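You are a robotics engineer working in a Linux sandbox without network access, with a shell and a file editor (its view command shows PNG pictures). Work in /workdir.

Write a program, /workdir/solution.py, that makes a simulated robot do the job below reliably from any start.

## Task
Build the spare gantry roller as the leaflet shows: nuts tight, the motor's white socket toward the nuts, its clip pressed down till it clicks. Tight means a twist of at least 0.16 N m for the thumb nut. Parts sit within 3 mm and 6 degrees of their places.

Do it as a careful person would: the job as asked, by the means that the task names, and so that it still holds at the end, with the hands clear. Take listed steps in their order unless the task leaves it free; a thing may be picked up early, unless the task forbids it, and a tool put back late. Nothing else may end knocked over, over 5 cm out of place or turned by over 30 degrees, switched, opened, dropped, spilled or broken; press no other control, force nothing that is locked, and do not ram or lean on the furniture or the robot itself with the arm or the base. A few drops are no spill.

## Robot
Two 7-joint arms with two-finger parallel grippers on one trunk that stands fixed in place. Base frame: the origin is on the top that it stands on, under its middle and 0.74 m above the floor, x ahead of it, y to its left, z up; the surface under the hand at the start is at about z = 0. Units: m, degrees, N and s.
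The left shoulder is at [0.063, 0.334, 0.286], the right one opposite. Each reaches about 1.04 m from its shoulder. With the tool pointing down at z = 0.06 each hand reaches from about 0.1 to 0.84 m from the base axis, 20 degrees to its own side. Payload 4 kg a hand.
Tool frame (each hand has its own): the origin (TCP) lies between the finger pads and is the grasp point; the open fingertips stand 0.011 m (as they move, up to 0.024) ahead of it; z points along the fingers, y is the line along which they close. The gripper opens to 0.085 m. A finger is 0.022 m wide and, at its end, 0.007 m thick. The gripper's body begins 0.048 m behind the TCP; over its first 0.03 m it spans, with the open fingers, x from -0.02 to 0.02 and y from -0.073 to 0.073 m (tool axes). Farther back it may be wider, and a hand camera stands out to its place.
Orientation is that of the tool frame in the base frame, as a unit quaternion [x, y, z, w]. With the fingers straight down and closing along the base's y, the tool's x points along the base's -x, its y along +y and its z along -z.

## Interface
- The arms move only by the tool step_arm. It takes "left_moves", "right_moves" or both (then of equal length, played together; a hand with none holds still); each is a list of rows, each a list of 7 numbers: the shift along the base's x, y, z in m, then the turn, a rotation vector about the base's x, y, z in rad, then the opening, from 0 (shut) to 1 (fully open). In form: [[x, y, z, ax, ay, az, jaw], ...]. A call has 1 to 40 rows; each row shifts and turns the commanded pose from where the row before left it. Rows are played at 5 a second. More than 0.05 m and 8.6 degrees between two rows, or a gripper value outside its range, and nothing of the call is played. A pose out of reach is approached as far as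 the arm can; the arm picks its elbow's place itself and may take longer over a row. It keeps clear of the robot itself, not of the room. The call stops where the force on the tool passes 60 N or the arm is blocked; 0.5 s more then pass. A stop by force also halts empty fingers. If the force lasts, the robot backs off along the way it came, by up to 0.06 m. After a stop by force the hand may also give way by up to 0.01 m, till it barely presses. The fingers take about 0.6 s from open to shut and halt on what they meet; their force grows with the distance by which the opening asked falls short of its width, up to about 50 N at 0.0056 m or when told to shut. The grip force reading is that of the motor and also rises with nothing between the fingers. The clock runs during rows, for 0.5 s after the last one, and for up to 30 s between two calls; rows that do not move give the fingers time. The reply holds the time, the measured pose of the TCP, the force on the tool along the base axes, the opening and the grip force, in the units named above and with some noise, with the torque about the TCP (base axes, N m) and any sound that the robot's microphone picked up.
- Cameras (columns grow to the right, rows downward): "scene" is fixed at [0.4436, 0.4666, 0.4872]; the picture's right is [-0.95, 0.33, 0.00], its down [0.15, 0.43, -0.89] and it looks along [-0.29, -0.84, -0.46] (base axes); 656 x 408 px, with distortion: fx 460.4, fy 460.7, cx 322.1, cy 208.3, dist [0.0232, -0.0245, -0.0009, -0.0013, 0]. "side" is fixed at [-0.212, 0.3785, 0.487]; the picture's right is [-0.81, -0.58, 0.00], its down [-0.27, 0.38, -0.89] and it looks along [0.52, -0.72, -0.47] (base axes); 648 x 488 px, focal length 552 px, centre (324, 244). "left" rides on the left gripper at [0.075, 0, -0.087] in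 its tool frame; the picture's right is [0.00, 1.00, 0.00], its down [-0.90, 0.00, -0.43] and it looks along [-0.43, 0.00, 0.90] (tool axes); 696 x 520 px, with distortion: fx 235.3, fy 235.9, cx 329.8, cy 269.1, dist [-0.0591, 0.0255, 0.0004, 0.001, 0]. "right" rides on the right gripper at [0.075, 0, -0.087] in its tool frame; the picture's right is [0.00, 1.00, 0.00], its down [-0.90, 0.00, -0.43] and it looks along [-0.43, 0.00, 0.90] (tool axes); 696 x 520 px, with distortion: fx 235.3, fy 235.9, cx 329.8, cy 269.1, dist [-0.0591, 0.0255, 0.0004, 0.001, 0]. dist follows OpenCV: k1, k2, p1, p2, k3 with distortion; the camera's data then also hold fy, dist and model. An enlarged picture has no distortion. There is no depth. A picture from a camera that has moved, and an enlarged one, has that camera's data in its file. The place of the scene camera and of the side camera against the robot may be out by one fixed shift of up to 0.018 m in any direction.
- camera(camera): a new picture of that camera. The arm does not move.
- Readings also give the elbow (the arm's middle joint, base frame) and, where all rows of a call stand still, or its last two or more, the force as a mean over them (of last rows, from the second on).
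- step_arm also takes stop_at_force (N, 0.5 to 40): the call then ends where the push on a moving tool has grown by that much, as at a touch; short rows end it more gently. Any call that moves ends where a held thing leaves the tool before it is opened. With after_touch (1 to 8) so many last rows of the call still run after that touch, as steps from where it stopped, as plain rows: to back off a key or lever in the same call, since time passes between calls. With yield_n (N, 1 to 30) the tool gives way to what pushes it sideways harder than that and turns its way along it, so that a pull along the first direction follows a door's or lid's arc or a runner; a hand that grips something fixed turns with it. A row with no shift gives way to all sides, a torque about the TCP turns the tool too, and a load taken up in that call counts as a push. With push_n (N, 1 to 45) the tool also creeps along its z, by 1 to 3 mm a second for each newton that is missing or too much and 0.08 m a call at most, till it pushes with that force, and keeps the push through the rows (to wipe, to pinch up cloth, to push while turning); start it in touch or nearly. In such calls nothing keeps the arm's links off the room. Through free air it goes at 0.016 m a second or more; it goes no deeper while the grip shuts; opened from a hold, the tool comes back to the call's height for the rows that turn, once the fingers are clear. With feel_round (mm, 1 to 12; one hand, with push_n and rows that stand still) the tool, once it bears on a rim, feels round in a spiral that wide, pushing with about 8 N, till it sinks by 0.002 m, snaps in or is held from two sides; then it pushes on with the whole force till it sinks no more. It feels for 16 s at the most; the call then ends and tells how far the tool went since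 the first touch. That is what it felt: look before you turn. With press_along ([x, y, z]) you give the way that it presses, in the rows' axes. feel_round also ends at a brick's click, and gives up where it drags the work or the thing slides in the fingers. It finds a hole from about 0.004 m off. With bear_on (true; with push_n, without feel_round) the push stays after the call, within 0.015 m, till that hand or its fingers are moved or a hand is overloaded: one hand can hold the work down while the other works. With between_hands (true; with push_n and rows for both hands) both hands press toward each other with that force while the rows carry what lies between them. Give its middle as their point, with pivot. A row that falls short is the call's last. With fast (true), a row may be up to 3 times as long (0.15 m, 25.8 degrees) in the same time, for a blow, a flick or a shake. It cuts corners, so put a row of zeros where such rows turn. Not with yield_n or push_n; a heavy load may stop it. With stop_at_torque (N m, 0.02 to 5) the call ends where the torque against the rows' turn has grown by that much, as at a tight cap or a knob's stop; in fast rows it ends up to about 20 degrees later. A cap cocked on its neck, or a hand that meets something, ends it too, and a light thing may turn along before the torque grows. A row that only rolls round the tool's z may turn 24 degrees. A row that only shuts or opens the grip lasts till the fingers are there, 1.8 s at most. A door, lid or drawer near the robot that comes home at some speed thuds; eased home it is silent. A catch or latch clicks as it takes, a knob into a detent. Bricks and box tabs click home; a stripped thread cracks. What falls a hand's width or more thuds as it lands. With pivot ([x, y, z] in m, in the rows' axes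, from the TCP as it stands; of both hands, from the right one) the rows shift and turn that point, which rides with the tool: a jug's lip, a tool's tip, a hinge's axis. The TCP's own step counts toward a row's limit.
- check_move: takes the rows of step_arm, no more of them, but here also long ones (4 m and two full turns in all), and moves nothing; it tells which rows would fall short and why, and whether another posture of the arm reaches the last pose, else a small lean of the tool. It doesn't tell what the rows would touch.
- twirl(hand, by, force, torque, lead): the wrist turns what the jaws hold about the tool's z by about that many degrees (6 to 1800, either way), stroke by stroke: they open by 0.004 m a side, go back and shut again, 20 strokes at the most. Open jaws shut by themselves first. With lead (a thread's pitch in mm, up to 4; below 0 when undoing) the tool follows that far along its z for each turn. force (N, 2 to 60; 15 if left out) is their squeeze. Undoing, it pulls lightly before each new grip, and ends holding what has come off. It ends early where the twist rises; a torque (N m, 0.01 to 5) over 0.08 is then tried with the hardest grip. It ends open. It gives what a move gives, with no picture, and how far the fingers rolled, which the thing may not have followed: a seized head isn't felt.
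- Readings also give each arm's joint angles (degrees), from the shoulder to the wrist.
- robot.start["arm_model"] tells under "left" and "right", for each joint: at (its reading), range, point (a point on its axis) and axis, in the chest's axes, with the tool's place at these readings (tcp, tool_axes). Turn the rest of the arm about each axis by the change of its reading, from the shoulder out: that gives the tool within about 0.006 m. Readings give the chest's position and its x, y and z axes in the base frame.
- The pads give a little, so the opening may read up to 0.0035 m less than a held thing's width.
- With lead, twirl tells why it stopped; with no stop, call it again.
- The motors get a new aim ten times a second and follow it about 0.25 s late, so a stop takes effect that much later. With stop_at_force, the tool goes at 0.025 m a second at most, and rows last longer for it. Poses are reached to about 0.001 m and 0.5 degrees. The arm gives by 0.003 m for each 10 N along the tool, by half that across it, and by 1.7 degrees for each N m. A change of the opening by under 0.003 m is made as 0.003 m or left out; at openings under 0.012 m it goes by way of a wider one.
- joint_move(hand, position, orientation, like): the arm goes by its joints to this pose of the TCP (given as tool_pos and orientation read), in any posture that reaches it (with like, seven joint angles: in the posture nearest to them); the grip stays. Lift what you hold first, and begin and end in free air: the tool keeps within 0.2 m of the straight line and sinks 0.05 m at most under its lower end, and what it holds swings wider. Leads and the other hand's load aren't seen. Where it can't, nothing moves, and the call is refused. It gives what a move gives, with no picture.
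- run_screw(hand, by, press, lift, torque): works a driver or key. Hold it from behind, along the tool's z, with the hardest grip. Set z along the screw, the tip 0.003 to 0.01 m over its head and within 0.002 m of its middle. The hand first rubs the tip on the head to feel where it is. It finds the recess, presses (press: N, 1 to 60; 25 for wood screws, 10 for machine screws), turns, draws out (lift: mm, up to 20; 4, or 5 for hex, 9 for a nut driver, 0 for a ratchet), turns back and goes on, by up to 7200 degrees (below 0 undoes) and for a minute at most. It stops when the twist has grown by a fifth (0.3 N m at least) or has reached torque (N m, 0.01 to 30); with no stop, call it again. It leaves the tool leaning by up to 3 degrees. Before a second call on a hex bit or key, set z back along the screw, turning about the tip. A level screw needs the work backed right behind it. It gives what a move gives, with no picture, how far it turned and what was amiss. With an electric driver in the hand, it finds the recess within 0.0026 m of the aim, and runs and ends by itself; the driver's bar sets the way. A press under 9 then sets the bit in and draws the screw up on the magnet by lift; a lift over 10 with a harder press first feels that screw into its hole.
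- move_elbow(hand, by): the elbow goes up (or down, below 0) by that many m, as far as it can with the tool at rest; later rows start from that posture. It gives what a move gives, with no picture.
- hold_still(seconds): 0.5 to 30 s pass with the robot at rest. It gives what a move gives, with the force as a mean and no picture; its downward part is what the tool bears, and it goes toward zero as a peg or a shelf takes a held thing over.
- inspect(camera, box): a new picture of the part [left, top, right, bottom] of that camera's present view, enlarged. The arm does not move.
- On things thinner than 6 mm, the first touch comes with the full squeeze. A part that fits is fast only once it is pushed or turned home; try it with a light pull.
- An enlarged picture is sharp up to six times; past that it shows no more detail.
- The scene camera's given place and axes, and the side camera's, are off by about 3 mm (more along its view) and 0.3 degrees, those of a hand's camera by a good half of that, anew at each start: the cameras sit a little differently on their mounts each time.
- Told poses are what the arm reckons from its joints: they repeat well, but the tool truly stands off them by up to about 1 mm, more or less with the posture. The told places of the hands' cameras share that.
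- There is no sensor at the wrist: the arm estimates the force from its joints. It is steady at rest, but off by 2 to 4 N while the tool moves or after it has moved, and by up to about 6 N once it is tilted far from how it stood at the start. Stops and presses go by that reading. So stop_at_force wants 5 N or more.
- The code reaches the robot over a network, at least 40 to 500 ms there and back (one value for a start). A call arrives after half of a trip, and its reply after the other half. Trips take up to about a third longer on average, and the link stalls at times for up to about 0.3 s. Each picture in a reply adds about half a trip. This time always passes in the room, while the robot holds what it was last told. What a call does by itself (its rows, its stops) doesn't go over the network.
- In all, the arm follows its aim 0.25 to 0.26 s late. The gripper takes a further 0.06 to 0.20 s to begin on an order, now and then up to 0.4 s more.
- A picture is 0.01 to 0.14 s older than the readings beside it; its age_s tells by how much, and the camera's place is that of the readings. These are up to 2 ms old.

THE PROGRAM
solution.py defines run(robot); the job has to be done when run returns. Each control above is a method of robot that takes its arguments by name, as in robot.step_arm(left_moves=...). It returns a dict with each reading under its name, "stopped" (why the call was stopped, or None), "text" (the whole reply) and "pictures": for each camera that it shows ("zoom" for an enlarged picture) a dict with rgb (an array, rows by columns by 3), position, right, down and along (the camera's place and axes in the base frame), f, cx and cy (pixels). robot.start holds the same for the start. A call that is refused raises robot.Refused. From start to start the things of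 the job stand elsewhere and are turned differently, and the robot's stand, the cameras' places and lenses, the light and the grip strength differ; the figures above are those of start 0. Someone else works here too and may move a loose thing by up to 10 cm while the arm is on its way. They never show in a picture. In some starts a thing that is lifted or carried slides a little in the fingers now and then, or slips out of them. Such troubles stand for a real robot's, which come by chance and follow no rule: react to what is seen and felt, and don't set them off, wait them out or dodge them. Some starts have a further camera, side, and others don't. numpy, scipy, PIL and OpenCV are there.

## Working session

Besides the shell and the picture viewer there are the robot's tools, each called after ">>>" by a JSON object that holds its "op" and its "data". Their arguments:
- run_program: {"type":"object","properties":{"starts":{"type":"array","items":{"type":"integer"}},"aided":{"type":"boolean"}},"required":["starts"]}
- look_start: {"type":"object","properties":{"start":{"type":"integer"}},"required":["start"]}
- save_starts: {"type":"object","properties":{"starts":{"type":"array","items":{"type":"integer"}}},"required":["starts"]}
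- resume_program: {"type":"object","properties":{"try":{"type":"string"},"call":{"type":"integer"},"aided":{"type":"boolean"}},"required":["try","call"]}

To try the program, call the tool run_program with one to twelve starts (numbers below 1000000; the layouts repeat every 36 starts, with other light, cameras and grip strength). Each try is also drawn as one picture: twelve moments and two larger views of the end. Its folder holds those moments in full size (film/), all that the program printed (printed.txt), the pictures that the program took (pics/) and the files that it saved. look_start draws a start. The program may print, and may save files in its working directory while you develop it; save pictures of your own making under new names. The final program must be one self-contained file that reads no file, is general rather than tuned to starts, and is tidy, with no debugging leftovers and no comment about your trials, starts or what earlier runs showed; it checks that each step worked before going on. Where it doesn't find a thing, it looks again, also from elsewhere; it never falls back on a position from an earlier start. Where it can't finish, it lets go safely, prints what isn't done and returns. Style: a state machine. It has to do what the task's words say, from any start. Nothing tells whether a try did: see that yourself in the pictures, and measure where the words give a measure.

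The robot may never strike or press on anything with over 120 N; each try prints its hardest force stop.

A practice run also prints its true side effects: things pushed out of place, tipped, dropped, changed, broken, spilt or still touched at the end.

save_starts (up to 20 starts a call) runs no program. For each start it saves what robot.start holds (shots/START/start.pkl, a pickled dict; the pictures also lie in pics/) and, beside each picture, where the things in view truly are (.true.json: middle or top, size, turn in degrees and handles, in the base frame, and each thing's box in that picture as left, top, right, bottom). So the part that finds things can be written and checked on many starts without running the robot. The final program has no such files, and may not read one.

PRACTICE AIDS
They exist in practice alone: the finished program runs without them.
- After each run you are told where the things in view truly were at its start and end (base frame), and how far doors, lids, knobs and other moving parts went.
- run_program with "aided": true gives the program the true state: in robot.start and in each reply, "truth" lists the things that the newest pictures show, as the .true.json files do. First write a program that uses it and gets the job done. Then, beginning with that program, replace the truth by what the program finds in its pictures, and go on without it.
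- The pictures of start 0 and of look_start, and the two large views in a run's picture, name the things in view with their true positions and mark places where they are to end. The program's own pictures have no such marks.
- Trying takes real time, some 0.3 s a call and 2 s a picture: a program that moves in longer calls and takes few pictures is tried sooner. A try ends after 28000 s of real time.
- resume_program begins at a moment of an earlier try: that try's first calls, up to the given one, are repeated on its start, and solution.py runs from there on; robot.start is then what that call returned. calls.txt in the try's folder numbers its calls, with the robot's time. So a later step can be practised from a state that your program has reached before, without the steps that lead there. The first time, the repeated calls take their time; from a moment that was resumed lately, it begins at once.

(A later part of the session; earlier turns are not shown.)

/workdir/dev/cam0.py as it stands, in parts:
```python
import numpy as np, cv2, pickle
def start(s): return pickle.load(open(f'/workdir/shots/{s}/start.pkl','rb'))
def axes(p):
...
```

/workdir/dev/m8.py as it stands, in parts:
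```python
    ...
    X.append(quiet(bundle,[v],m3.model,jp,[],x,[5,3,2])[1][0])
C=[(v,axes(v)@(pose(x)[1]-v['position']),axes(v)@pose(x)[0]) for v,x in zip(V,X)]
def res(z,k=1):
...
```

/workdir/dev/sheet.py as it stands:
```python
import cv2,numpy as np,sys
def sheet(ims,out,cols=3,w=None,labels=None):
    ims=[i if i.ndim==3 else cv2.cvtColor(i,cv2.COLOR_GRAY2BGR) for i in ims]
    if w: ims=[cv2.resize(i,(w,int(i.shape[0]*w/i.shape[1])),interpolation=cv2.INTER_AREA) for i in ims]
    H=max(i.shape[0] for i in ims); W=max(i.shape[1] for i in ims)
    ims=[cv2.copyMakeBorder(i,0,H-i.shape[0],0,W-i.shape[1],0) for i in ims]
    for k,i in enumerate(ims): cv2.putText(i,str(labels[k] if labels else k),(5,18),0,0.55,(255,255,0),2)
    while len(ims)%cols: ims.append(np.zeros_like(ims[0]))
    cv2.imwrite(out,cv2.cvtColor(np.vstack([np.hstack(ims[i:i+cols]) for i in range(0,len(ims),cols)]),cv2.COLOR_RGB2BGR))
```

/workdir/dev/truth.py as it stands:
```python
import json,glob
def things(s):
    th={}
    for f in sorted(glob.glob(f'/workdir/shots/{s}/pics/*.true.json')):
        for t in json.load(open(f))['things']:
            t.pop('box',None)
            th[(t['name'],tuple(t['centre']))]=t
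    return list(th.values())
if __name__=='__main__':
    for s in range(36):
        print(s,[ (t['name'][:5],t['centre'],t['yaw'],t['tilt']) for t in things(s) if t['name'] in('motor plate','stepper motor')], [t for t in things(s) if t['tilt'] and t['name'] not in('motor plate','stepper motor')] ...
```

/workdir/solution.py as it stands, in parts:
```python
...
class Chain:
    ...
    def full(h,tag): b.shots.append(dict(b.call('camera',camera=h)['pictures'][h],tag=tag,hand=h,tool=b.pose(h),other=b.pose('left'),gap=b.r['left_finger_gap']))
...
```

View /workdir/view/a.png

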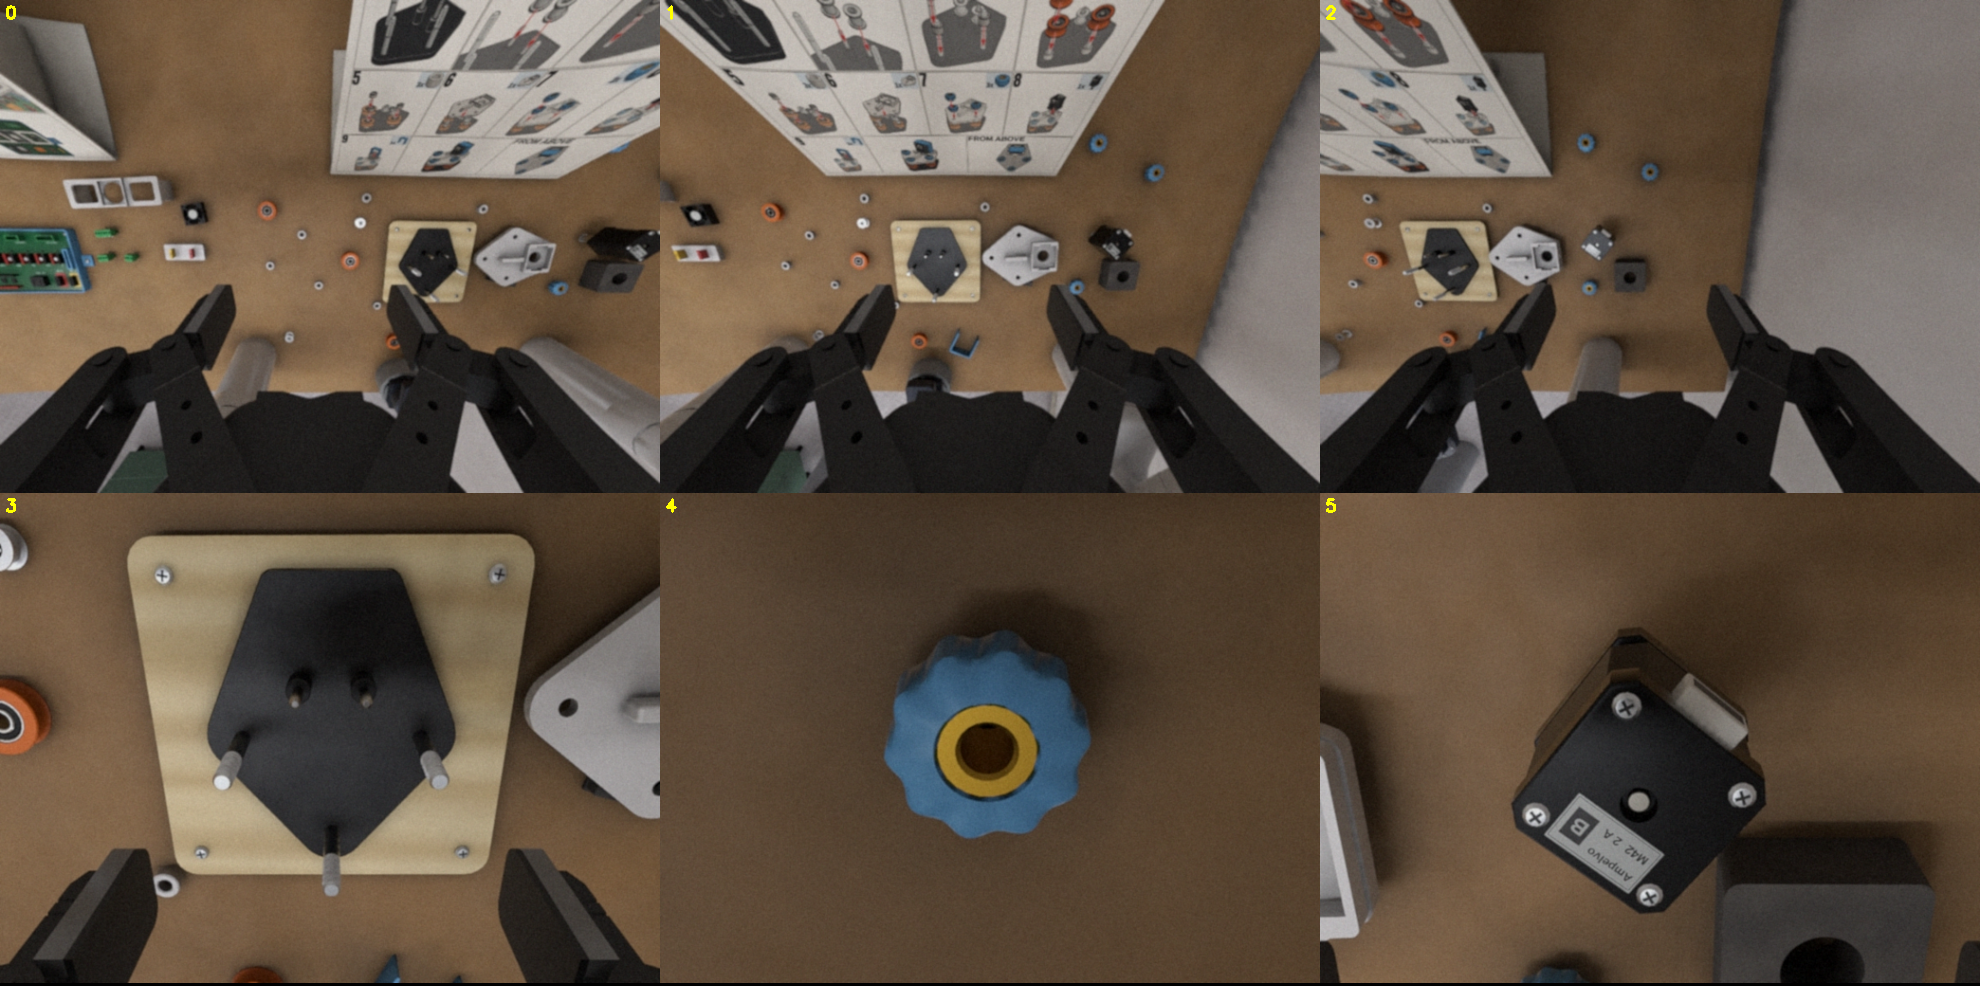

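View /workdir/view/b.png

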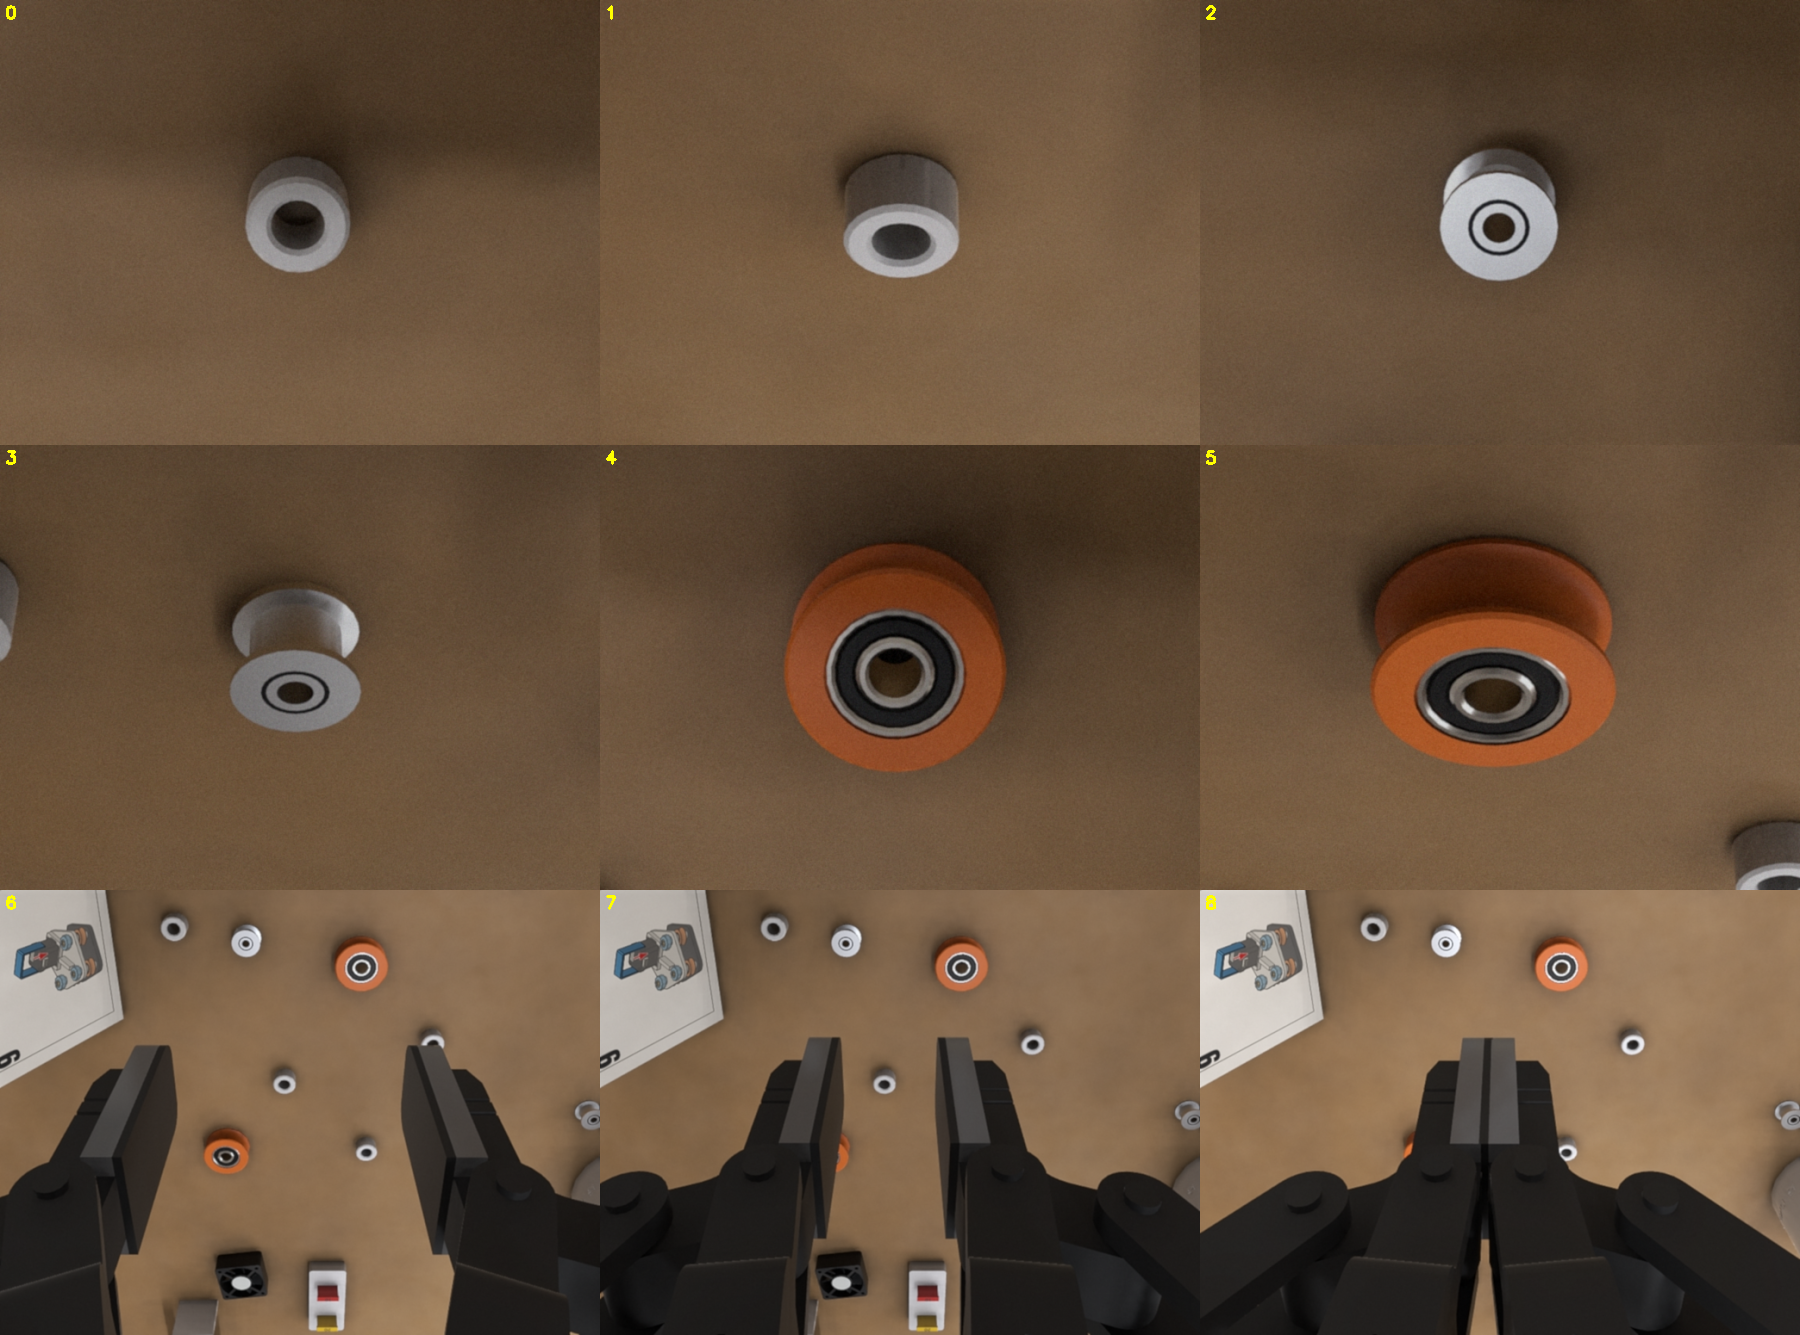

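```bash
mkdir -p /workdir/src && cd /workdir && cat > src/a_geometry.py <<'E'
"""Builds the spare gantry roller on its jig.

The parts are found by fitting their known shapes to the hand cameras' pictures.
A small planner picks the hand, the grip and the arm's posture, and a state
machine takes every part through finding, picking, seating and checking.
Poses are 4 x 4 matrices in metres; the drawings of the parts are in millimetres.
"""
import itertools
from dataclasses import dataclass

import cv2
import numpy as np
from scipy import ndimage
from scipy.optimize import least_squares
from scipy.spatial import ConvexHull, cKDTree
from scipy.spatial.transform import Rotation

MM = 0.001
DEG = np.pi / 180
HANDS = ("left", "right")


# ---------------------------------------------------------------- geometry

def norm(vectors):
    return np.linalg.norm(vectors, axis=-1)


def unit(vectors):
    return vectors / (norm(vectors)[..., None] + 1e-12)


def frame(axes=np.eye(3), place=(0, 0, 0)):
    pose = np.eye(4)
    pose[:3, :3], pose[:3, 3] = axes, place
    return pose


def shift(x=0.0, y=0.0, z=0.0):
    return frame(place=(x, y, z))


def turn(axis, degrees):
    return frame(Rotation.from_euler(axis, degrees, degrees=True).as_matrix())


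def inverse(pose):
    return frame(pose[:3, :3].T, -pose[:3, :3].T @ pose[:3, 3])


def carry(pose, points):
    return np.asarray(points) @ pose[:3, :3].T + pose[:3, 3]


def nudged(pose, step):
    """The pose shifted by step[:3] and turned about its own origin by step[3:]."""
    return frame(Rotation.from_rotvec(step[3:]).as_matrix() @ pose[:3, :3], pose[:3, 3] + step[:3])


def step_between(start, end):
    spin = Rotation.from_matrix(end[:3, :3] @ start[:3, :3].T).as_rotvec()
    return np.r_[end[:3, 3] - start[:3, 3], spin]


def circle(radius, x=0.0, y=0.0, count=64):
    angles = np.arange(count) * 2 * np.pi / count
    return np.c_[x + radius * np.cos(angles), y + radius * np.sin(angles)]


def rectangle(x0, x1, y0, y1):
    return np.array([(x1, y0), (x1, y1), (x0, y1), (x0, y0)], float)


def octagon(half, cut):
    far = half - cut
    return np.array([(half, -far), (half, far), (far, half), (-far, half),
                     (-half, far), (-half, -far), (-far, -half), (far, -half)])


def rounded(corners, radii, count=8):
    """A convex, anticlockwise polygon with its corners rounded off."""
    corners = np.asarray(corners, float)
    outward = unit(np.roll(corners, -1, 0) - corners)[:, ::-1] * (1, -1)
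    arcs = []
    for corner, radius, before, after in zip(corners, radii, np.roll(outward, 1, 0), outward):
        middle = corner - radius * (before + after) / (1 + before @ after)
        angles = np.arctan2(before[1], before[0]) + np.linspace(0, np.arccos(before @ after), count)
        arcs.append(middle + radius * np.c_[np.cos(angles), np.sin(angles)])
    return np.vstack(arcs)


def raised(outline, z):
    return np.c_[outline, np.full(len(outline), z)]


class Solid:
    """A convex body, kept as its corners and the planes that bound it."""

    def __init__(self, corners, planes=None):
        self.corners = np.asarray(corners, float)
        if planes is None:
            planes = np.unique(ConvexHull(self.corners).equations.round(6), axis=0)
        self.planes = planes
        self.middle = (self.corners.min(0) + self.corners.max(0)) / 2
        self.radius = norm(self.corners - self.middle).max()

    def moved(self, pose):
        return Solid(carry(pose, self.corners), self.planes @ inverse(pose))

    def distance(self, points):
        return (points @ self.planes[:, :3].T + self.planes[:, 3]).max(-1)

    def blocks(self, points, eye, inset):
        """Which of the sight lines from the eye to the points pass through the body."""
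        near = points @ self.planes[:, :3].T + self.planes[:, 3] + inset
        far = self.planes[:, :3] @ eye + self.planes[:, 3] + inset
        crossing = near / np.where(near == far, 1e-12, near - far)
        enters = np.where(near > 0, np.where(far > 0, np.inf, crossing), 0).max(1)
        return enters < np.where(far > 0, crossing, 1).min(1)


def prism(outline, z0, z1):
    """The solid over a convex outline; all in millimetres."""
    return Solid(np.vstack([raised(outline, z0), raised(outline, z1)]) * MM)


def box(x0, x1, y0, y1, z0, z1):
    return prism(rectangle(x0, x1, y0, y1), z0, z1)


def hidden(points, eye, solids, inset=-MM):
    result = np.zeros(len(points), bool)
    sights = unit(points - eye)
    for solid in solids:
        offset = solid.middle - eye
        close = offset @ offset - (sights @ offset) ** 2 < (solid.radius + abs(inset)) ** 2
        close = np.flatnonzero(close & ~result)
        if len(close):
            result[close] = solid.blocks(points[close], eye, inset)
    return result


def distance_to(solids, points, cap):
    """Distance from each point to the nearest solid, at most cap."""
    result = np.full(len(points), float(cap))
    for solid in solids:
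        close = np.flatnonzero(((points - solid.middle) ** 2).sum(1) < (solid.radius + cap) ** 2)
        if len(close):
            result[close] = np.minimum(result[close], solid.distance(points[close]))
    return result
E
cat > src/b_shapes.py <<'E'


# ---------------------------------------------------------------- drawings of the parts

GREY, BLUE, ORANGE, DARK, WOOD, TABLE = range(6)
UP, DOWN, OUT, IN = (0, 1), (0, -1), (1, 0), (-1, 0)


class Shape:
    """A thing as a camera sees it: edges, coloured patches and convex solids.

    An edge sample lies between two faces. It counts in full where just one of
    them is turned to the camera, and by its crease weight where both are.
    """

    def __init__(self, name, pitch):
        self.name, self.pitch = name, pitch
        self.rims = np.zeros((0, 13))
        self.patches = np.zeros((0, 7))
        self.barrels, self.solids = [], []

    def _add(self, points, tangents, face, other_face, crease):
        columns = [np.broadcast_to(c, points.shape) for c in (points * MM, tangents, face, other_face)]
        self.rims = np.vstack([self.rims, np.c_[np.hstack(columns), np.full(len(points), crease)]])

    def line(self, start, end, face, other_face=None, crease=1.0):
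        start, end = np.array(start, float), np.array(end, float)
        count = max(2, int(norm(end - start) / self.pitch))
        points = start + np.outer((np.arange(count) + 0.5) / count, end - start)
        self._add(points, unit(end - start), face, face if other_face is None else other_face, crease)

    def loop(self, outline, z, face, other_face=None, crease=1.0):
        """A closed edge at height z; the faces' normals are (outward, upward) pairs."""
        sides = np.roll(outline, -1, 0) - outline
        walked = np.r_[0, np.cumsum(norm(sides))]
        count = max(10, int(walked[-1] / self.pitch))
        at = (np.arange(count) + 0.5) * walked[-1] / count
        side = np.searchsorted(walked, at) - 1
        along = unit(sides)[side]
        points = outline[side] + along * (at - walked[side])[:, None]
        faces = [raised(along[:, ::-1] * (out, -out), up) for out, up in (face, other_face or face)]
        self._add(raised(points, z), raised(along, 0), *faces, crease)

    def block(self, outline, z0, z1, top=0.5, bottom=0.5, uprights=None):
        """A prism; top, bottom and uprights are crease weights, None for no such edges."""
        self.solids.append(prism(outline[::max(1, len(outline) // 16)], z0, z1))
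        for z, face, crease in ((z1, UP, top), (z0, DOWN, bottom)):
            if crease is not None:
                self.loop(outline, z, face, OUT, crease)
        if uprights is not None:
            outward = raised(unit(np.roll(outline, -1, 0) - outline)[:, ::-1] * (1, -1), 0)
            for corner, before, after in zip(outline, np.roll(outward, 1, 0), outward):
                self.line((*corner, z0), (*corner, z1), before, after, uprights)

    def barrel(self, radius, z0, z1, x=0.0, y=0.0):
        """A cylinder's two flanks, which wander with the viewpoint."""
        heights = np.linspace(z0, z1, max(3, int((z1 - z0) / self.pitch))) * MM
        self.barrels.append((np.array([x, y]) * MM, radius * MM, heights))

    def paint(self, colour, points, face):
        points = np.asarray(points, float) * MM
        self.patches = np.vstack([self.patches, np.c_[points, np.broadcast_to(face, points.shape),
                                                     np.full(len(points), colour)]])

    def placed(self, pose):
        return [solid.moved(pose) for solid in self.solids]

    def edges(self, pose, eye, blockers=()):
        """Points, tangents and weights of the edges that the eye sees, in the shape's frame."""
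        own_eye = carry(inverse(pose), eye)
        sights = unit(own_eye - self.rims[:, :3])
        facing = sum(((self.rims[:, k:k + 3] * sights).sum(1) > 0.05).astype(int) for k in (6, 9))
        rows = [np.c_[self.rims[:, :6], np.choose(facing, [0.0, 1.0, self.rims[:, 12]])]]
        for middle, radius, heights in self.barrels:
            offset = own_eye[:2] - middle
            if norm(offset) > 0.15 * norm(own_eye):
                bearing, spread = np.arctan2(offset[1], offset[0]), np.arccos(radius / norm(offset))
                for angle in (bearing - spread, bearing + spread):
                    x, y = middle + radius * np.array([np.cos(angle), np.sin(angle)])
                    rows.append([(x, y, z, 0, 0, 1, 1) for z in heights])
        rows = np.vstack(rows)
        rows = rows[rows[:, 6] > 0]
        rows = rows[self._in_sight(rows[:, :3], pose, eye, blockers)]
        return rows[:, :3], rows[:, 3:6], rows[:, 6]

    def colours(self, pose, eye, blockers=()):
        sights = unit(carry(inverse(pose), eye) - self.patches[:, :3])
        rows = self.patches[(self.patches[:, 3:6] * sights).sum(1) > 0.3]
        rows = rows[self._in_sight(rows[:, :3], pose, eye, blockers)]
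        return rows[:, :3], rows[:, 6].astype(int)

    def _in_sight(self, points, pose, eye, blockers):
        free = ~hidden(points, carry(inverse(pose), eye), self.solids, 0.9 * MM)
        return free & ~hidden(carry(pose, points), eye, blockers, -0.3 * MM)


BOLTS = ((0, 42), (0, -42), (-51.5, 0))
PINS = ((26.27, 14), (26.27, -14))
BOLT_TIP, PIN_TIP = 65.6, 49.8
SEAT_X = 47.4


def draw_jig():
    """Origin on the bench between the two side bolts, x toward the motor's end."""
    jig = Shape("jig", 4)
    jig.block(rounded(rectangle(-81.7, 86.3, -85, 85), [12.2] * 4), 0, 12, top=0.7, bottom=0.2)
    base = [(73.87, -28.14), (73.87, 28.14), (-2.64, 62.34), (-79.08, 0), (-2.64, -62.34)]
    jig.block(rounded(base, [6.8, 6.8, 18.06, 17.5, 18.06]), 11.6, 14.9, top=0)
    for x, y in BOLTS:
        jig.solids.append(prism(circle(4, x, y, 8), 15, BOLT_TIP))
        jig.loop(circle(3, x, y), BOLT_TIP, UP)
        jig.barrel(4, 48, 63, x, y)
    for x, y in PINS:
        jig.solids += [prism(circle(5, x, y, 8), 15, 30), prism(circle(2.4, x, y, 8), 30, PIN_TIP)]
        jig.barrel(2.4, 42, 48, x, y)
    jig.paint(WOOD, [(x, y, 12) for x in (-65, -35, 0, 35, 70) for y in (-73, 73)], (0, 0, 1))
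    jig.paint(WOOD, [(x, y, 12) for x in (-65, 72) for y in (-47, 47)], (0, 0, 1))
    jig.paint(DARK, [(x, y, 15) for x in (-25, 0, 45, 62) for y in (-20, 0, 20)], (0, 0, 1))
    return jig


JIG = draw_jig()
E
cat > src/c_vision.py <<'E'


# ---------------------------------------------------------------- seeing

def sample(image, pixels):
    """The image at an array of (column, row) places, which count from the picture's corner."""
    flat = (pixels.reshape(-1, 2) - 0.5).astype(np.float32)
    padded = np.pad(flat, ((0, -len(flat) % 512), (0, 0))).reshape(-1, 512, 2)
    values = cv2.remap(image, padded, None, cv2.INTER_LINEAR, borderMode=cv2.BORDER_REPLICATE)
    return values.reshape(-1, *image.shape[2:])[:len(flat)].reshape(*pixels.shape[:-1], *image.shape[2:])


def tints(rgb):
    """Warmth, greenness and brightness, all as logarithms."""
    red, green, blue = np.moveaxis(np.log(np.asarray(rgb, np.float32) + 6), -1, 0)
    return np.stack([red - blue, 2 * green - red - blue, (red + green + blue) / 3], -1)


def bench_tint(rgb):
    """The commonest brown of a picture that shows much of the bench."""
    values = tints(cv2.GaussianBlur(rgb, (0, 0), 1.5)[::3, ::3]).reshape(-1, 3)
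    brown = values[(values[:, 0] > 0.33) & (values[:, 0] < 1.0) & (values[:, 2] > 3.6)]
    return np.median(brown if len(brown) > 100 else values, axis=0)


def likeness(tint):
    """How well each tint, taken relative to the bench's, matches each of the named colours."""
    def over(value, limit, width):
        return np.clip(0.5 + (value - limit) / width, 0, 1)

    warm, green, level = np.moveaxis(tint, -1, 0)
    neutral = over(warm, -0.88, 0.15) * over(-warm, 0.28, 0.15)
    return np.stack([
        neutral * over(level, -0.45, 0.4),
        over(-warm, 0.82, 0.2) * over(level, -1.1, 0.4),
        over(warm, 0.25, 0.2),
        np.maximum(over(-level, 0.8, 0.4), neutral * over(-level, -0.1, 0.4)),
        over(warm, -0.4, 0.15) * over(-warm, 0.05, 0.1) * over(level, 0.1, 0.3),
        over(-abs(warm), -0.21, 0.1) * over(-abs(green), -0.17, 0.1) * over(level, -1.3, 0.4),
    ], -1).astype(np.float32)


class View:
    """One picture, with its camera's pose corrected by the mount's calibration."""

    def __init__(self, picture, mount=np.eye(4), bench=None, blockers=()):
        self.rgb = picture["rgb"]
        axes = np.array([picture[name] for name in ("right", "down", "along")]).T
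        self.told = frame(Rotation.from_matrix(axes).as_matrix(), picture["position"])
        self.focal = np.array([picture["f"], picture.get("fy", picture["f"])])
        self.centre = np.array([picture["cx"], picture["cy"]])
        self.lens = np.array(picture.get("dist", np.zeros(5)), float)
        self.size = np.array(self.rgb.shape[1::-1])
        self.bench = bench_tint(self.rgb) if bench is None else bench
        self.blockers = list(blockers)
        self._tones = {}
        self.remount(mount)

    def remount(self, mount):
        self.pose = self.told @ mount
        self.eye = self.pose[:3, 3]

    def project(self, points):
        local = (points - self.eye) @ self.pose[:3, :3]
        flat = local[..., :2] / np.maximum(local[..., 2:], 1e-4)
        if self.lens.any():
            k1, k2, p1, p2, k3 = self.lens
            square = np.minimum((flat ** 2).sum(-1, keepdims=True), 4)
            radial = 1 + square * (k1 + square * (k2 + square * k3))
            skew = 2 * np.clip(flat @ (p2, p1), -0.1, 0.1)[..., None]
            flat = flat * (radial + skew) + square * (p2, p1)
        return flat * self.focal + self.centre

    def inside(self, pixels, margin=2):
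        return ((pixels > margin) & (pixels < self.size - margin)).all(-1)

    def pixel_size(self, point):
        return max((point - self.eye) @ self.pose[:3, 2], 0.02) / self.focal[0]

    def tone(self, blur):
        """The picture's square root, blurred by about so many pixels, and its slope noise."""
        level = int(np.clip(round(2 * np.log2(blur)), -1, 8))
        if level not in self._tones:
            image = cv2.GaussianBlur(np.sqrt(self.rgb.astype(np.float32)), (0, 0), 2 ** (level / 2))
            noise = np.median(norm(image[::4, 2::4] - image[::4, :-2:4])) / 2
            self._tones[level] = image, noise + 0.02 / 2 ** (level / 2)
        return self._tones[level]

    def colours_at(self, pixels, blur):
        return likeness(tints(sample(self.tone(blur)[0], pixels) ** 2) - self.bench)

    def match(self, points, tangents, reach):
        """Looks across each edge sample for the picture's edge: place, normal and trust."""
        pixels = self.project(points)
        along = unit(self.project(points + 1e-4 * tangents) - pixels)
        across = along[:, ::-1] * (1, -1)
        reach = max(reach / self.pixel_size(points.mean(0)), 1.2)
        stride = max(0.5, reach / 6)
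        image, noise = self.tone(1.5 * stride)
        offsets = np.arange(-11, 12) * stride
        lanes = np.array([-2, 0, 2]) * stride
        strips = sample(image, pixels[:, None, None] + offsets[:, None] * across[:, None, None]
                        + lanes[:, None, None] * along[:, None, None])
        profile = strips.mean(1)
        slope = norm(profile[:, 2:] - profile[:, :-2]) / (2 * stride)
        askew = norm(strips[:, 2] - strips[:, 0])[:, 2:-2] / (4 * stride)
        before, peak, after = slope[:, :-2], slope[:, 1:-1], slope[:, 2:]
        trust = peak ** 2 / (peak ** 2 + 6 * askew ** 2 + (3 * noise) ** 2) * (peak >= before) * (peak > after)
        merit = trust * peak ** 0.4 * np.exp(-0.5 * (offsets[2:-2] / reach) ** 2)
        best = np.arange(len(points)), merit.argmax(1)
        bend = np.minimum(before[best] - 2 * peak[best] + after[best], -1e-9)
        offset = offsets[2:-2][best[1]] + stride * np.clip((before[best] - after[best]) / (2 * bend), -0.5, 0.5)
        return pixels + offset[:, None] * across, across, trust[best]

    def chart(self, xs, ys, height, blockers):
        """The picture laid flat on a level plane, as layers of edge direction and of colour."""
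        grain = xs[1] - xs[0]
        points = np.stack(np.broadcast_arrays(xs[:, None], ys[None, :], height), -1)
        pixels = self.project(points)
        seen = self.inside(pixels)
        if not seen.any():
            return None
        blur = 0.55 * grain / self.pixel_size(points[seen].mean(0))
        image = sample(self.tone(blur)[0], pixels)
        seen[seen] = ~hidden(points[seen], self.eye, blockers)
        slope_x, slope_y = np.gradient(image, axis=(0, 1))
        xx, yy, xy = (cv2.GaussianBlur((a * b).sum(-1), (0, 0), 0.7)
                      for a, b in ((slope_x, slope_x), (slope_y, slope_y), (slope_x, slope_y)))
        strength = xx + yy + 0.3 ** 2
        colours = np.moveaxis(likeness(tints(image ** 2) - self.bench), -1, 0)
        return np.concatenate([[(yy - xx) / strength, -2 * xy / strength], colours]) * seen


def search(views, shape, poses, reach, grain, blockers=(), count=1):
    """Slides the shape over level planes, in each of the poses, by up to reach in x and y.

    Returns the best few (score, pose) pairs that lie apart from each other.
    """
    middle = poses[0][:3, 3]
    body = np.vstack([solid.corners for solid in shape.solids])
    height = np.percentile(carry(poses[0], shape.rims[:, :3])[:, 2], 75)
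    spans = np.ceil(np.broadcast_to(reach, 2) / grain).astype(int)
    rim = int((1.3 * norm(body).max() + max(norm(pose[:2, 3] - middle[:2]) for pose in poses)) / grain) + 2
    xs, ys = (centre + np.arange(-span - rim, span + rim + 1) * grain for centre, span in zip(middle, spans))
    rows, columns = 2 * spans + 1
    scores = np.zeros((len(poses), rows, columns), np.float32)
    for view in views:
        layers = view.chart(xs, ys, height, [*view.blockers, *blockers])
        if layers is None:
            continue

        def cells(points):
            flat = view.eye + (points - view.eye) * ((height - view.eye[2]) / (points[:, 2:] - view.eye[2]))
            return (flat[:, :2] - middle[:2]) / grain + rim

        for pose, score in zip(poses, scores):
            points, tangents, weights = shape.edges(pose, view.eye)
            thin = slice(None, None, max(1, len(points) // 90))
            points, tangents, weights = carry(pose, points[thin]), tangents[thin] @ pose[:3, :3].T, weights[thin]
            places = cells(points)
            along = cells(points + 1e-4 * tangents) - places
            angles = 2 * np.arctan2(along[:, 1], along[:, 0])
            spots, colours = shape.colours(pose, view.eye)
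            weights = 0.65 * weights / max(weights.sum(), 1)
            terms = [*zip(itertools.repeat(0), places, weights * np.cos(angles)),
                     *zip(itertools.repeat(1), places, weights * np.sin(angles)),
                     *zip(2 + colours, cells(carry(pose, spots)), itertools.repeat(0.35 / max(len(spots), 1)))]
            for layer, (row, column), weight in terms:
                row, column = int(round(row)), int(round(column))
                if 0 <= row <= 2 * rim and 0 <= column <= 2 * rim:
                    score += np.float32(weight) * layers[layer, row:row + rows, column:column + columns]
    best, which = scores.max(0) / len(views), scores.argmax(0)
    apart = int(0.5 * norm(body).max() / grain) + 1
    found = []
    for _ in range(count):
        row, column = np.unravel_index(best.argmax(), best.shape)
        offset = (np.array([row, column]) - spans) * grain
        found.append((float(best[row, column]), shift(*offset) @ poses[which[row, column]]))
        best[max(row - apart, 0):row + apart + 1, max(column - apart, 0):column + apart + 1] = -1
    return found


@dataclass
class Fit:
    pose: np.ndarray
    support: float = 0.0    # share of the expected edges that the pictures show
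    colour: float = 0.0     # share of the patches that have the expected colour
    seen: float = 0.0       # share of the thing's edges that lie in plain view

    @property
    def score(self):
        return self.support * (0.4 + 0.6 * self.colour) * min(1.0, 0.4 + self.seen)


def leeway(sideways, vertical, tilt, yaw):
    """How far a fit may be expected to move a pose, from millimetres and degrees."""
    return np.array([sideways * MM, sideways * MM, vertical * MM, tilt * DEG, tilt * DEG, yaw * DEG])


def fit(views, shape, guess, slack, reaches, blockers=()):
    """Pulls the shape's edges onto the pictures' edges, within ever smaller reaches (mm)."""
    pose, matches, seen = guess, [], 0.0
    for reach in np.array(reaches) * MM:
        matches, seen = [], 0.0
        for view in views:
            points, tangents, weights = shape.edges(pose, view.eye)
            world = carry(pose, points)
            keep = view.inside(view.project(world), 4)
            keep &= ~hidden(world, view.eye, [*view.blockers, *blockers], -0.3 * MM)
            if keep.sum() >= 8:
                seen = max(seen, weights[keep].sum() / weights.sum())
                matches.append((view, points[keep], weights[keep],
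                                *view.match(world[keep], tangents[keep] @ pose[:3, :3].T, reach)))
        for _ in range(3):
            stiffness = np.diag(slack ** -2.0)
            pull = stiffness @ step_between(pose, guess)
            for view, points, weights, places, across, trust in matches:
                world = carry(pose, points)
                pixels = view.project(world)
                size = view.pixel_size(pose[:3, 3])
                gaps = ((places - pixels) * across).sum(1) * size
                slopes = ((view.project(world + 1e-5 * np.eye(3)[:, None]) - pixels) * across).sum(2).T * size / 1e-5
                slopes = np.c_[slopes, np.cross(world - pose[:3, 3], slopes)]
                spread = max(reach / 3, size / 2)
                firmness = weights * trust / (spread ** 2 + gaps ** 2) * min(1, 60 / len(points))
                stiffness += slopes.T @ (slopes * firmness[:, None])
                pull += slopes.T @ (firmness * gaps)
            pose = nudged(pose, np.linalg.solve(stiffness, pull))
    if not matches:
        return Fit(guess)
    shown, expected, colours = 0.0, 0.0, []
    for view, points, weights, places, across, trust in matches:
        size = view.pixel_size(pose[:3, 3])
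        gaps = ((places - view.project(carry(pose, points))) * across).sum(1) * size
        shown += (weights * trust * np.exp(-0.5 * (gaps / np.hypot(0.25 * MM, 0.6 * size)) ** 2)).sum()
        expected += weights.sum()
        spots, wanted = shape.colours(pose, view.eye, [*view.blockers, *blockers])
        pixels = view.project(carry(pose, spots))
        keep = view.inside(pixels)
        if keep.any():
            colours += list(view.colours_at(pixels[keep], 0.5 * MM / size)[np.arange(keep.sum()), wanted[keep]])
    return Fit(pose, shown / expected, np.mean(colours) if colours else 0.5, seen)
E
cat > dev/lib.py <<'E'
"""loads src/*.py into one namespace for offline work"""
import glob, pickle, sys, time
sys.path.insert(0,'/workdir/dev')
for _f in sorted(glob.glob('/workdir/src/[a-z]_*.py')):
    exec(compile(open(_f).read(),_f,'exec'))
from sheet import sheet
from truth import things
np.set_printoptions(precision=4, suppress=True, linewidth=200)
def start(s): return pickle.load(open(f'/workdir/shots/{s}/start.pkl','rb'))
def xyy(T): return (T[:3,3]*1000).round(1).tolist()+[round(float(np.degrees(np.arctan2(T[1,0],T[0,0]))),1),round(float(np.degrees(np.arccos(np.clip(T[2,2],-1,1)))),1)]
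def over(view,items,scale=1,crop=None,gamma=0.75):
    im=cv2.resize((255*(view.rgb/255)**gamma).astype(np.uint8),None,fx=scale,fy=scale,interpolation=cv2.INTER_CUBIC)
    allp=[]
    for it in items:
        shape,pose=it[:2]; P,T,w=shape.edges(pose,view.eye,view.blockers+list(it[2] if len(it)>2 else []))
        uv=view.project(carry(pose,P))*scale; allp.append(uv)
        for (u,v),k in zip(uv,w):
            if 0<=u<im.shape[1] and 0<=v<im.shape[0]: im[int(v),int(u)]=(0,255,0) if k>.9 else (255,0,255); im[int(v),max(int(u)-1,0)]=im[int(v),int(u)]
    if crop is not None:
        uv=np.vstack(allp); a=np.maximum(uv.min(0)-crop,0).astype(int); b=(uv.max(0)+crop).astype(int); im=im[a[1]:b[1],a[0]:b[0]].copy()
    return im
def wire(view,solids,im=None,col=(0,255,0),scale=1):
    if im is None: im=cv2.resize((255*(view.rgb/255)**0.75).astype(np.uint8),None,fx=scale,fy=scale)
    for s in solids:
        C=s.corners; on=abs(C@s.planes[:,:3].T+s.planes[:,3])<2e-5
        for i in range(len(C)):
            for j in range(i):
                if (on[i]&on[j]).sum()>=2:
                    P=C[i]+np.linspace(0,1,30)[:,None]*(C[j]-C[i]); P=P[(P-view.eye)@view.pose[:3,2]>0.02]
                    if len(P)>1: cv2.polylines(im,[np.clip(view.project(P)*scale,-5e3,5e3).astype(np.int32)],False,col,1)
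    return im
E
cat > dev/t1.py <<'E'
from lib import *
out={}
for s in range(36):
    st=start(s); V=[View(p) for p in st['pictures'].values()]; t=time.time()
    c=search(V,JIG,[shift(0.35,-0.05)@turn('z',a) for a in range(-24,25,6)],(0.25,0.65),0.004,count=3)
    F=[[fit([v],JIG,c[0][1],leeway(10,0.1,0.1,5),[8,5,3,2]) for v in V]][0]
    print(s,[round(a,2) for a,_ in c],xyy(c[0][1])[:4],[(k[:2],*np.array(xyy(f.pose))[[0,1,3]].tolist(),round(f.score,2)) for k,f in zip(st['pictures'],F) if f.score>0.25],round(time.time()-t,1))
    out[s]=(c[0][1],dict(zip(st['pictures'],[(f.pose,f.score) for f in F])))
pickle.dump(out,open('dev/jigs.pkl','wb'))
E
python dev/t1.py 2>&1 | sed 's/np.float64//g'
```

```text
0 [0.55, 0.23, 0.2] [278.0, -338.0, 0.0, 0.0] [('sc', 270.6, -341.9, -0.2, (0.62)), ('ri', 283.7, -333.3, -0.1, (0.75)), ('le', 277.2, -332.8, -0.7, (0.37)), ('si', 293.6, -348.3, -0.0, (0.36))] 0.3
1 [0.64, 0.25, 0.2] [226.0, -30.0, 0.0, 0.0] [('ri', 231.4, -26.9, 0.0, (0.74)), ('le', 231.3, -29.7, 0.2, (0.74)), ('si', 228.0, -24.9, -0.0, (0.78))] 0.3
2 [0.58, 0.19, 0.18] [282.0, 162.0, 0.0, 0.0] [('sc', 285.0, 151.6, 0.2, (0.71)), ('ri', 282.8, 170.8, 0.1, (0.76)), ('le', 281.0, 165.6, 0.1, (0.65)), ('si', 288.7, 134.8, 0.2, (0.52))] 0.3
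3 [0.69, 0.24, 0.21] [278.0, -34.0, 0.0, 0.0] [('sc', 270.0, -37.8, 0.3, (0.68)), ('ri', 277.2, -25.3, 0.2, (0.44)), ('le', 279.4, -30.1, -0.3, (0.43)), ('si', 285.4, -36.5, -0.0, (0.58))] 0.3
4 [0.71, 0.21, 0.2] [278.0, -34.0, 0.0, 0.0] [('ri', 280.7, -28.0, -0.1, (0.82)), ('le', 276.3, -33.4, -0.1, (0.63)), ('si', 284.6, -29.4, 0.5, (0.73))] 0.3
5 [0.6, 0.23, 0.21] [278.0, -30.0, 0.0, 0.0] [('sc', 283.7, -30.6, 0.1, (0.78)), ('ri', 276.8, -24.0, 0.3, (0.45)), ('le', 281.9, -29.8, -0.1, (0.45)), ('si', 277.5, -41.3, -0.9, (0.55))] 0.3
6 [0.67, 0.21, 0.21] [278.0, -30.0, 0.0, 0.0] [('sc', 276.3, -40.3, -0.2, (0.51)), ('ri', 282.8, -26.6, 0.3, (0.62)), ('le', 278.1, -28.0, -0.3, (0.51)), ('si', 283.0, -27.7, 0.0, (0.56))] 0.3
7 [0.66, 0.2, 0.19] [282.0, -30.0, 0.0, 0.0] [('sc', 283.8, -34.7, -0.4, (0.75)), ('ri', 280.8, -29.8, 0.1, (0.7)), ('le', 283.5, -30.5, -0.3, (0.73)), ('si', 273.9, -50.6, -0.5, (0.38))] 0.3
8 [0.56, 0.21, 0.21] [234.0, -34.0, 0.0, 0.0] [('sc', 240.7, -35.3, 0.5, (0.7)), ('ri', 229.5, -31.7, 0.1, (0.6)), ('le', 228.9, -29.8, -0.2, (0.73))] 0.3
9 [0.71, 0.21, 0.21] [282.0, -34.0, 0.0, 0.0] [('ri', 285.1, -30.0, -0.4, (0.78)), ('le', 280.5, -27.8, 0.1, (0.73)), ('si', 281.4, -39.8, 0.1, (0.53))] 0.3
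10 [0.5, 0.18, 0.17] [286.0, -134.0, 0.0, 0.0] [('sc', 280.0, -145.9, -0.1, (0.66)), ('ri', 281.2, -129.1, 0.2, (0.38)), ('le', 280.1, -131.8, 0.3, (0.48)), ('si', 289.0, -129.3, -0.1, (0.77))] 0.3
11 [0.7, 0.24, 0.19] [282.0, -34.0, 0.0, 0.0] [('sc', 284.2, -29.7, -0.1, (0.79)), ('ri', 277.1, -28.6, -0.1, (0.52)), ('le', 282.0, -31.9, -0.4, (0.73)), ('si', 288.9, -36.4, -0.3, (0.55))] 0.3
12 [0.59, 0.21, 0.2] [290.0, -30.0, 0.0, 0.0] [('sc', 289.9, -24.7, -0.3, (0.69)), ('ri', 280.6, -30.5, 0.2, (0.68)), ('le', 282.4, -27.1, -0.0, (0.65)), ('si', 298.4, -47.8, -0.2, (0.38))] 0.3
13 [0.71, 0.23, 0.22] [278.0, -34.0, 0.0, 0.0] [('sc', 274.7, -46.9, 0.0, (0.59)), ('ri', 282.5, -26.6, -0.1, (0.8)), ('le', 281.4, -29.9, 0.1, (0.6)), ('si', 280.2, -34.2, 0.0, (0.72))] 0.3
14 [0.53, 0.2, 0.19] [234.0, 18.0, 0.0, 0.0] [('sc', 237.1, 22.9, -0.2, (0.68)), ('ri', 230.5, 19.1, -0.1, (0.66)), ('le', 229.1, 22.3, -0.4, (0.43))] 0.3
15 [0.79, 0.24, 0.24] [282.0, -38.0, 0.0, 0.0] [('sc', 287.1, -34.2, -0.0, (0.69)), ('ri', 279.0, -32.1, -0.0, (0.72)), ('le', 281.0, -33.8, -0.1, (0.63)), ('si', 283.7, -44.0, -0.7, (0.57))] 0.3
16 [0.75, 0.26, 0.22] [282.0, -334.0, 0.0, 0.0] [('sc', 284.3, -334.8, 0.0, (0.58)), ('ri', 281.8, -328.9, -0.1, (0.62)), ('le', 279.0, -330.4, -0.3, (0.59)), ('si', 279.4, -348.0, -0.7, (0.5))] 0.3
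17 [0.51, 0.2, 0.18] [286.0, 162.0, 0.0, 0.0] [('sc', 282.8, 167.9, 0.1, (0.7)), ('ri', 281.2, 170.5, -0.2, (0.77))] 0.3
18 [0.71, 0.23, 0.23] [282.0, 166.0, 0.0, 0.0] [('sc', 288.2, 178.5, -0.1, (0.76)), ('ri', 282.4, 171.8, -0.2, (0.54)), ('le', 280.5, 170.6, -0.1, (0.7)), ('si', 288.1, 154.0, -0.3, (0.48))] 0.3
19 [0.51, 0.17, 0.14] [226.0, -286.0, 0.0, 0.0] [('sc', 229.7, -284.4, -0.1, (0.57)), ('ri', 230.6, -280.5, 0.1, (0.4)), ('si', 227.6, -290.7, -0.3, (0.7))] 0.3
20 [0.72, 0.24, 0.21] [226.0, -30.0, 0.0, 0.0] [('sc', 224.2, -28.4, 0.0, (0.84)), ('ri', 233.6, -30.8, 0.0, (0.74)), ('le', 232.0, -29.2, 0.1, (0.64)), ('si', 225.0, -33.1, -0.3, (0.61))] 0.3
21 [0.76, 0.22, 0.22] [278.0, -34.0, 0.0, 0.0] [('sc', 281.9, -36.6, -0.4, (0.66)), ('ri', 280.7, -30.9, 0.0, (0.78)), ('le', 278.8, -32.3, -0.0, (0.5)), ('si', 276.2, -43.6, -0.2, (0.66))] 0.3
22 [0.6, 0.22, 0.21] [282.0, -34.0, 0.0, 0.0] [('sc', 285.5, -44.4, 0.2, (0.67)), ('ri', 280.0, -28.3, 0.2, (0.75)), ('le', 280.0, -29.0, -0.3, (0.76))] 0.3
23 [0.64, 0.21, 0.21] [278.0, -26.0, 0.0, 0.0] [('sc', 285.1, -29.9, -0.1, (0.7)), ('ri', 278.7, -29.3, 0.2, (0.65)), ('le', 285.6, -27.3, 0.3, (0.56))] 0.3
24 [0.59, 0.18, 0.18] [230.0, 118.0, 0.0, 0.0] [('sc', 231.6, 120.9, -0.1, (0.77)), ('ri', 231.3, 119.9, 0.4, (0.44)), ('le', 229.4, 120.4, -0.2, (0.74)), ('si', 234.9, 99.7, 0.6, (0.51))] 0.3
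25 [0.52, 0.2, 0.2] [282.0, -234.0, 0.0, 0.0] [('ri', 282.2, -230.2, -0.0, (0.68)), ('le', 280.1, -229.1, 0.0, (0.74)), ('si', 295.3, -248.6, -0.7, (0.43))] 0.3
26 [0.64, 0.23, 0.18] [274.0, -30.0, 0.0, 0.0] [('sc', 272.5, -23.1, -0.1, (0.81)), ('ri', 280.6, -29.5, 0.2, (0.74)), ('le', 280.5, -27.5, -0.0, (0.39)), ('si', 277.6, -37.9, -0.3, (0.61))] 0.3
27 [0.6, 0.23, 0.17] [286.0, -86.0, 0.0, 0.0] [('sc', 289.0, -93.2, -0.2, (0.51)), ('ri', 283.5, -76.2, -0.2, (0.83)), ('le', 278.8, -82.3, -0.2, (0.54)), ('si', 275.2, -102.5, -0.8, (0.47))] 0.3
28 [0.73, 0.21, 0.2] [278.0, -234.0, 0.0, 0.0] [('sc', 280.2, -233.0, -0.1, (0.71)), ('ri', 279.0, -228.4, 0.1, (0.74)), ('le', 281.8, -229.2, -0.0, (0.75)), ('si', 277.5, -247.2, -0.3, (0.61))] 0.3
29 [0.58, 0.21, 0.19] [278.0, -38.0, 0.0, 0.0] [('sc', 278.0, -36.8, 0.3, (0.77)), ('ri', 284.2, -27.2, 0.3, (0.5)), ('le', 281.4, -30.2, -0.1, (0.55)), ('si', 274.2, -48.3, -0.7, (0.44))] 0.3
30 [0.6, 0.2, 0.2] [278.0, 166.0, 0.0, 0.0] [('sc', 282.3, 152.1, -0.3, (0.54)), ('ri', 277.2, 172.3, -0.2, (0.7)), ('le', 280.9, 171.5, -0.1, (0.61))] 0.3
31 [0.63, 0.21, 0.2] [282.0, -334.0, 0.0, 0.0] [('sc', 283.7, -338.1, -0.1, (0.65)), ('ri', 278.9, -329.5, -0.2, (0.69)), ('le', 282.6, -332.6, 0.1, (0.68)), ('si', 284.9, -354.3, -0.3, (0.37))] 0.3
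32 [0.77, 0.23, 0.21] [282.0, -234.0, 0.0, 0.0] [('sc', 288.3, -230.4, -0.2, (0.58)), ('ri', 279.1, -230.8, -0.1, (0.82)), ('le', 278.0, -229.8, -0.2, (0.59)), ('si', 285.9, -242.7, -0.9, (0.46))] 0.3
33 [0.55, 0.23, 0.17] [230.0, 66.0, 0.0, 0.0] [('sc', 233.3, 72.0, -0.2, (0.77)), ('ri', 228.0, 72.6, -0.2, (0.4)), ('le', 233.1, 70.7, 0.2, (0.71)), ('si', 219.1, 56.4, -1.2, (0.35))] 0.3
34 [0.73, 0.25, 0.22] [278.0, -30.0, 0.0, 0.0] [('sc', 274.4, -40.5, 0.4, (0.65)), ('ri', 281.3, -25.4, -0.3, (0.55)), ('le', 279.0, -25.6, -0.3, (0.65)), ('si', 277.6, -26.9, 0.1, (0.7))] 0.3
35 [0.64, 0.2, 0.18] [278.0, -338.0, 0.0, 0.0] [('sc', 281.1, -341.1, 0.0, (0.63)), ('ri', 281.0, -330.7, 0.0, (0.69)), ('le', 282.1, -332.7, -0.1, (0.43)), ('si', 276.4, -349.5, -0.5, (0.57))] 0.3
```

```bash
cd /workdir
cat > dev/t2.py <<'E'
from lib import *
J=pickle.load(open('dev/jigs.pkl','rb'))
def jig(s):
    p=J[s][1]['right'][0][:3,3]; return np.array([0.23 if p[0]<0.255 else 0.28, round((p[1]+0.03)/0.05)*0.05-0.03,0])
if __name__=='__main__':
    ims=[]
    for s in (0,1,2,15,16,24):
        for k in ('right','left'):
            v=View(start(s)['pictures'][k]); j=jig(s)
            xs=np.arange(0.75,-0.4,-0.004); ys=np.arange(1.3,-0.8,-0.004)
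            P=np.stack(np.broadcast_arrays(xs[:,None],ys[None,:],0),-1)+j
            uv=v.project(P); im=sample(v.rgb,uv)*v.inside(uv)[...,None]; im=(255*(im/255)**.7).astype(np.uint8)
            for g in np.arange(-0.4,0.75,0.1): im[min(int((0.75-g)/.004),len(xs)-1),::4]=(0,255,0)
            for g in np.arange(-0.7,1.3,0.1): im[::4,int((1.3-g)/.004)]=(0,255,0)
            cv2.circle(im,(int(1.3/.004),int(.75/.004)),3,(255,0,0),-1)
            ims.append(im)
    sheet(ims,'view/a.png',3)
E
python dev/t2.py; python - <<'E'
import sys; sys.path.insert(0,'dev')
from lib import *
sheet([start(s)['pictures'][k]['rgb'] for s in (0,2,24) for k in ('scene','side','left','right')],'view/b.png',4,w=490)
E
```

```text
(no output)
```

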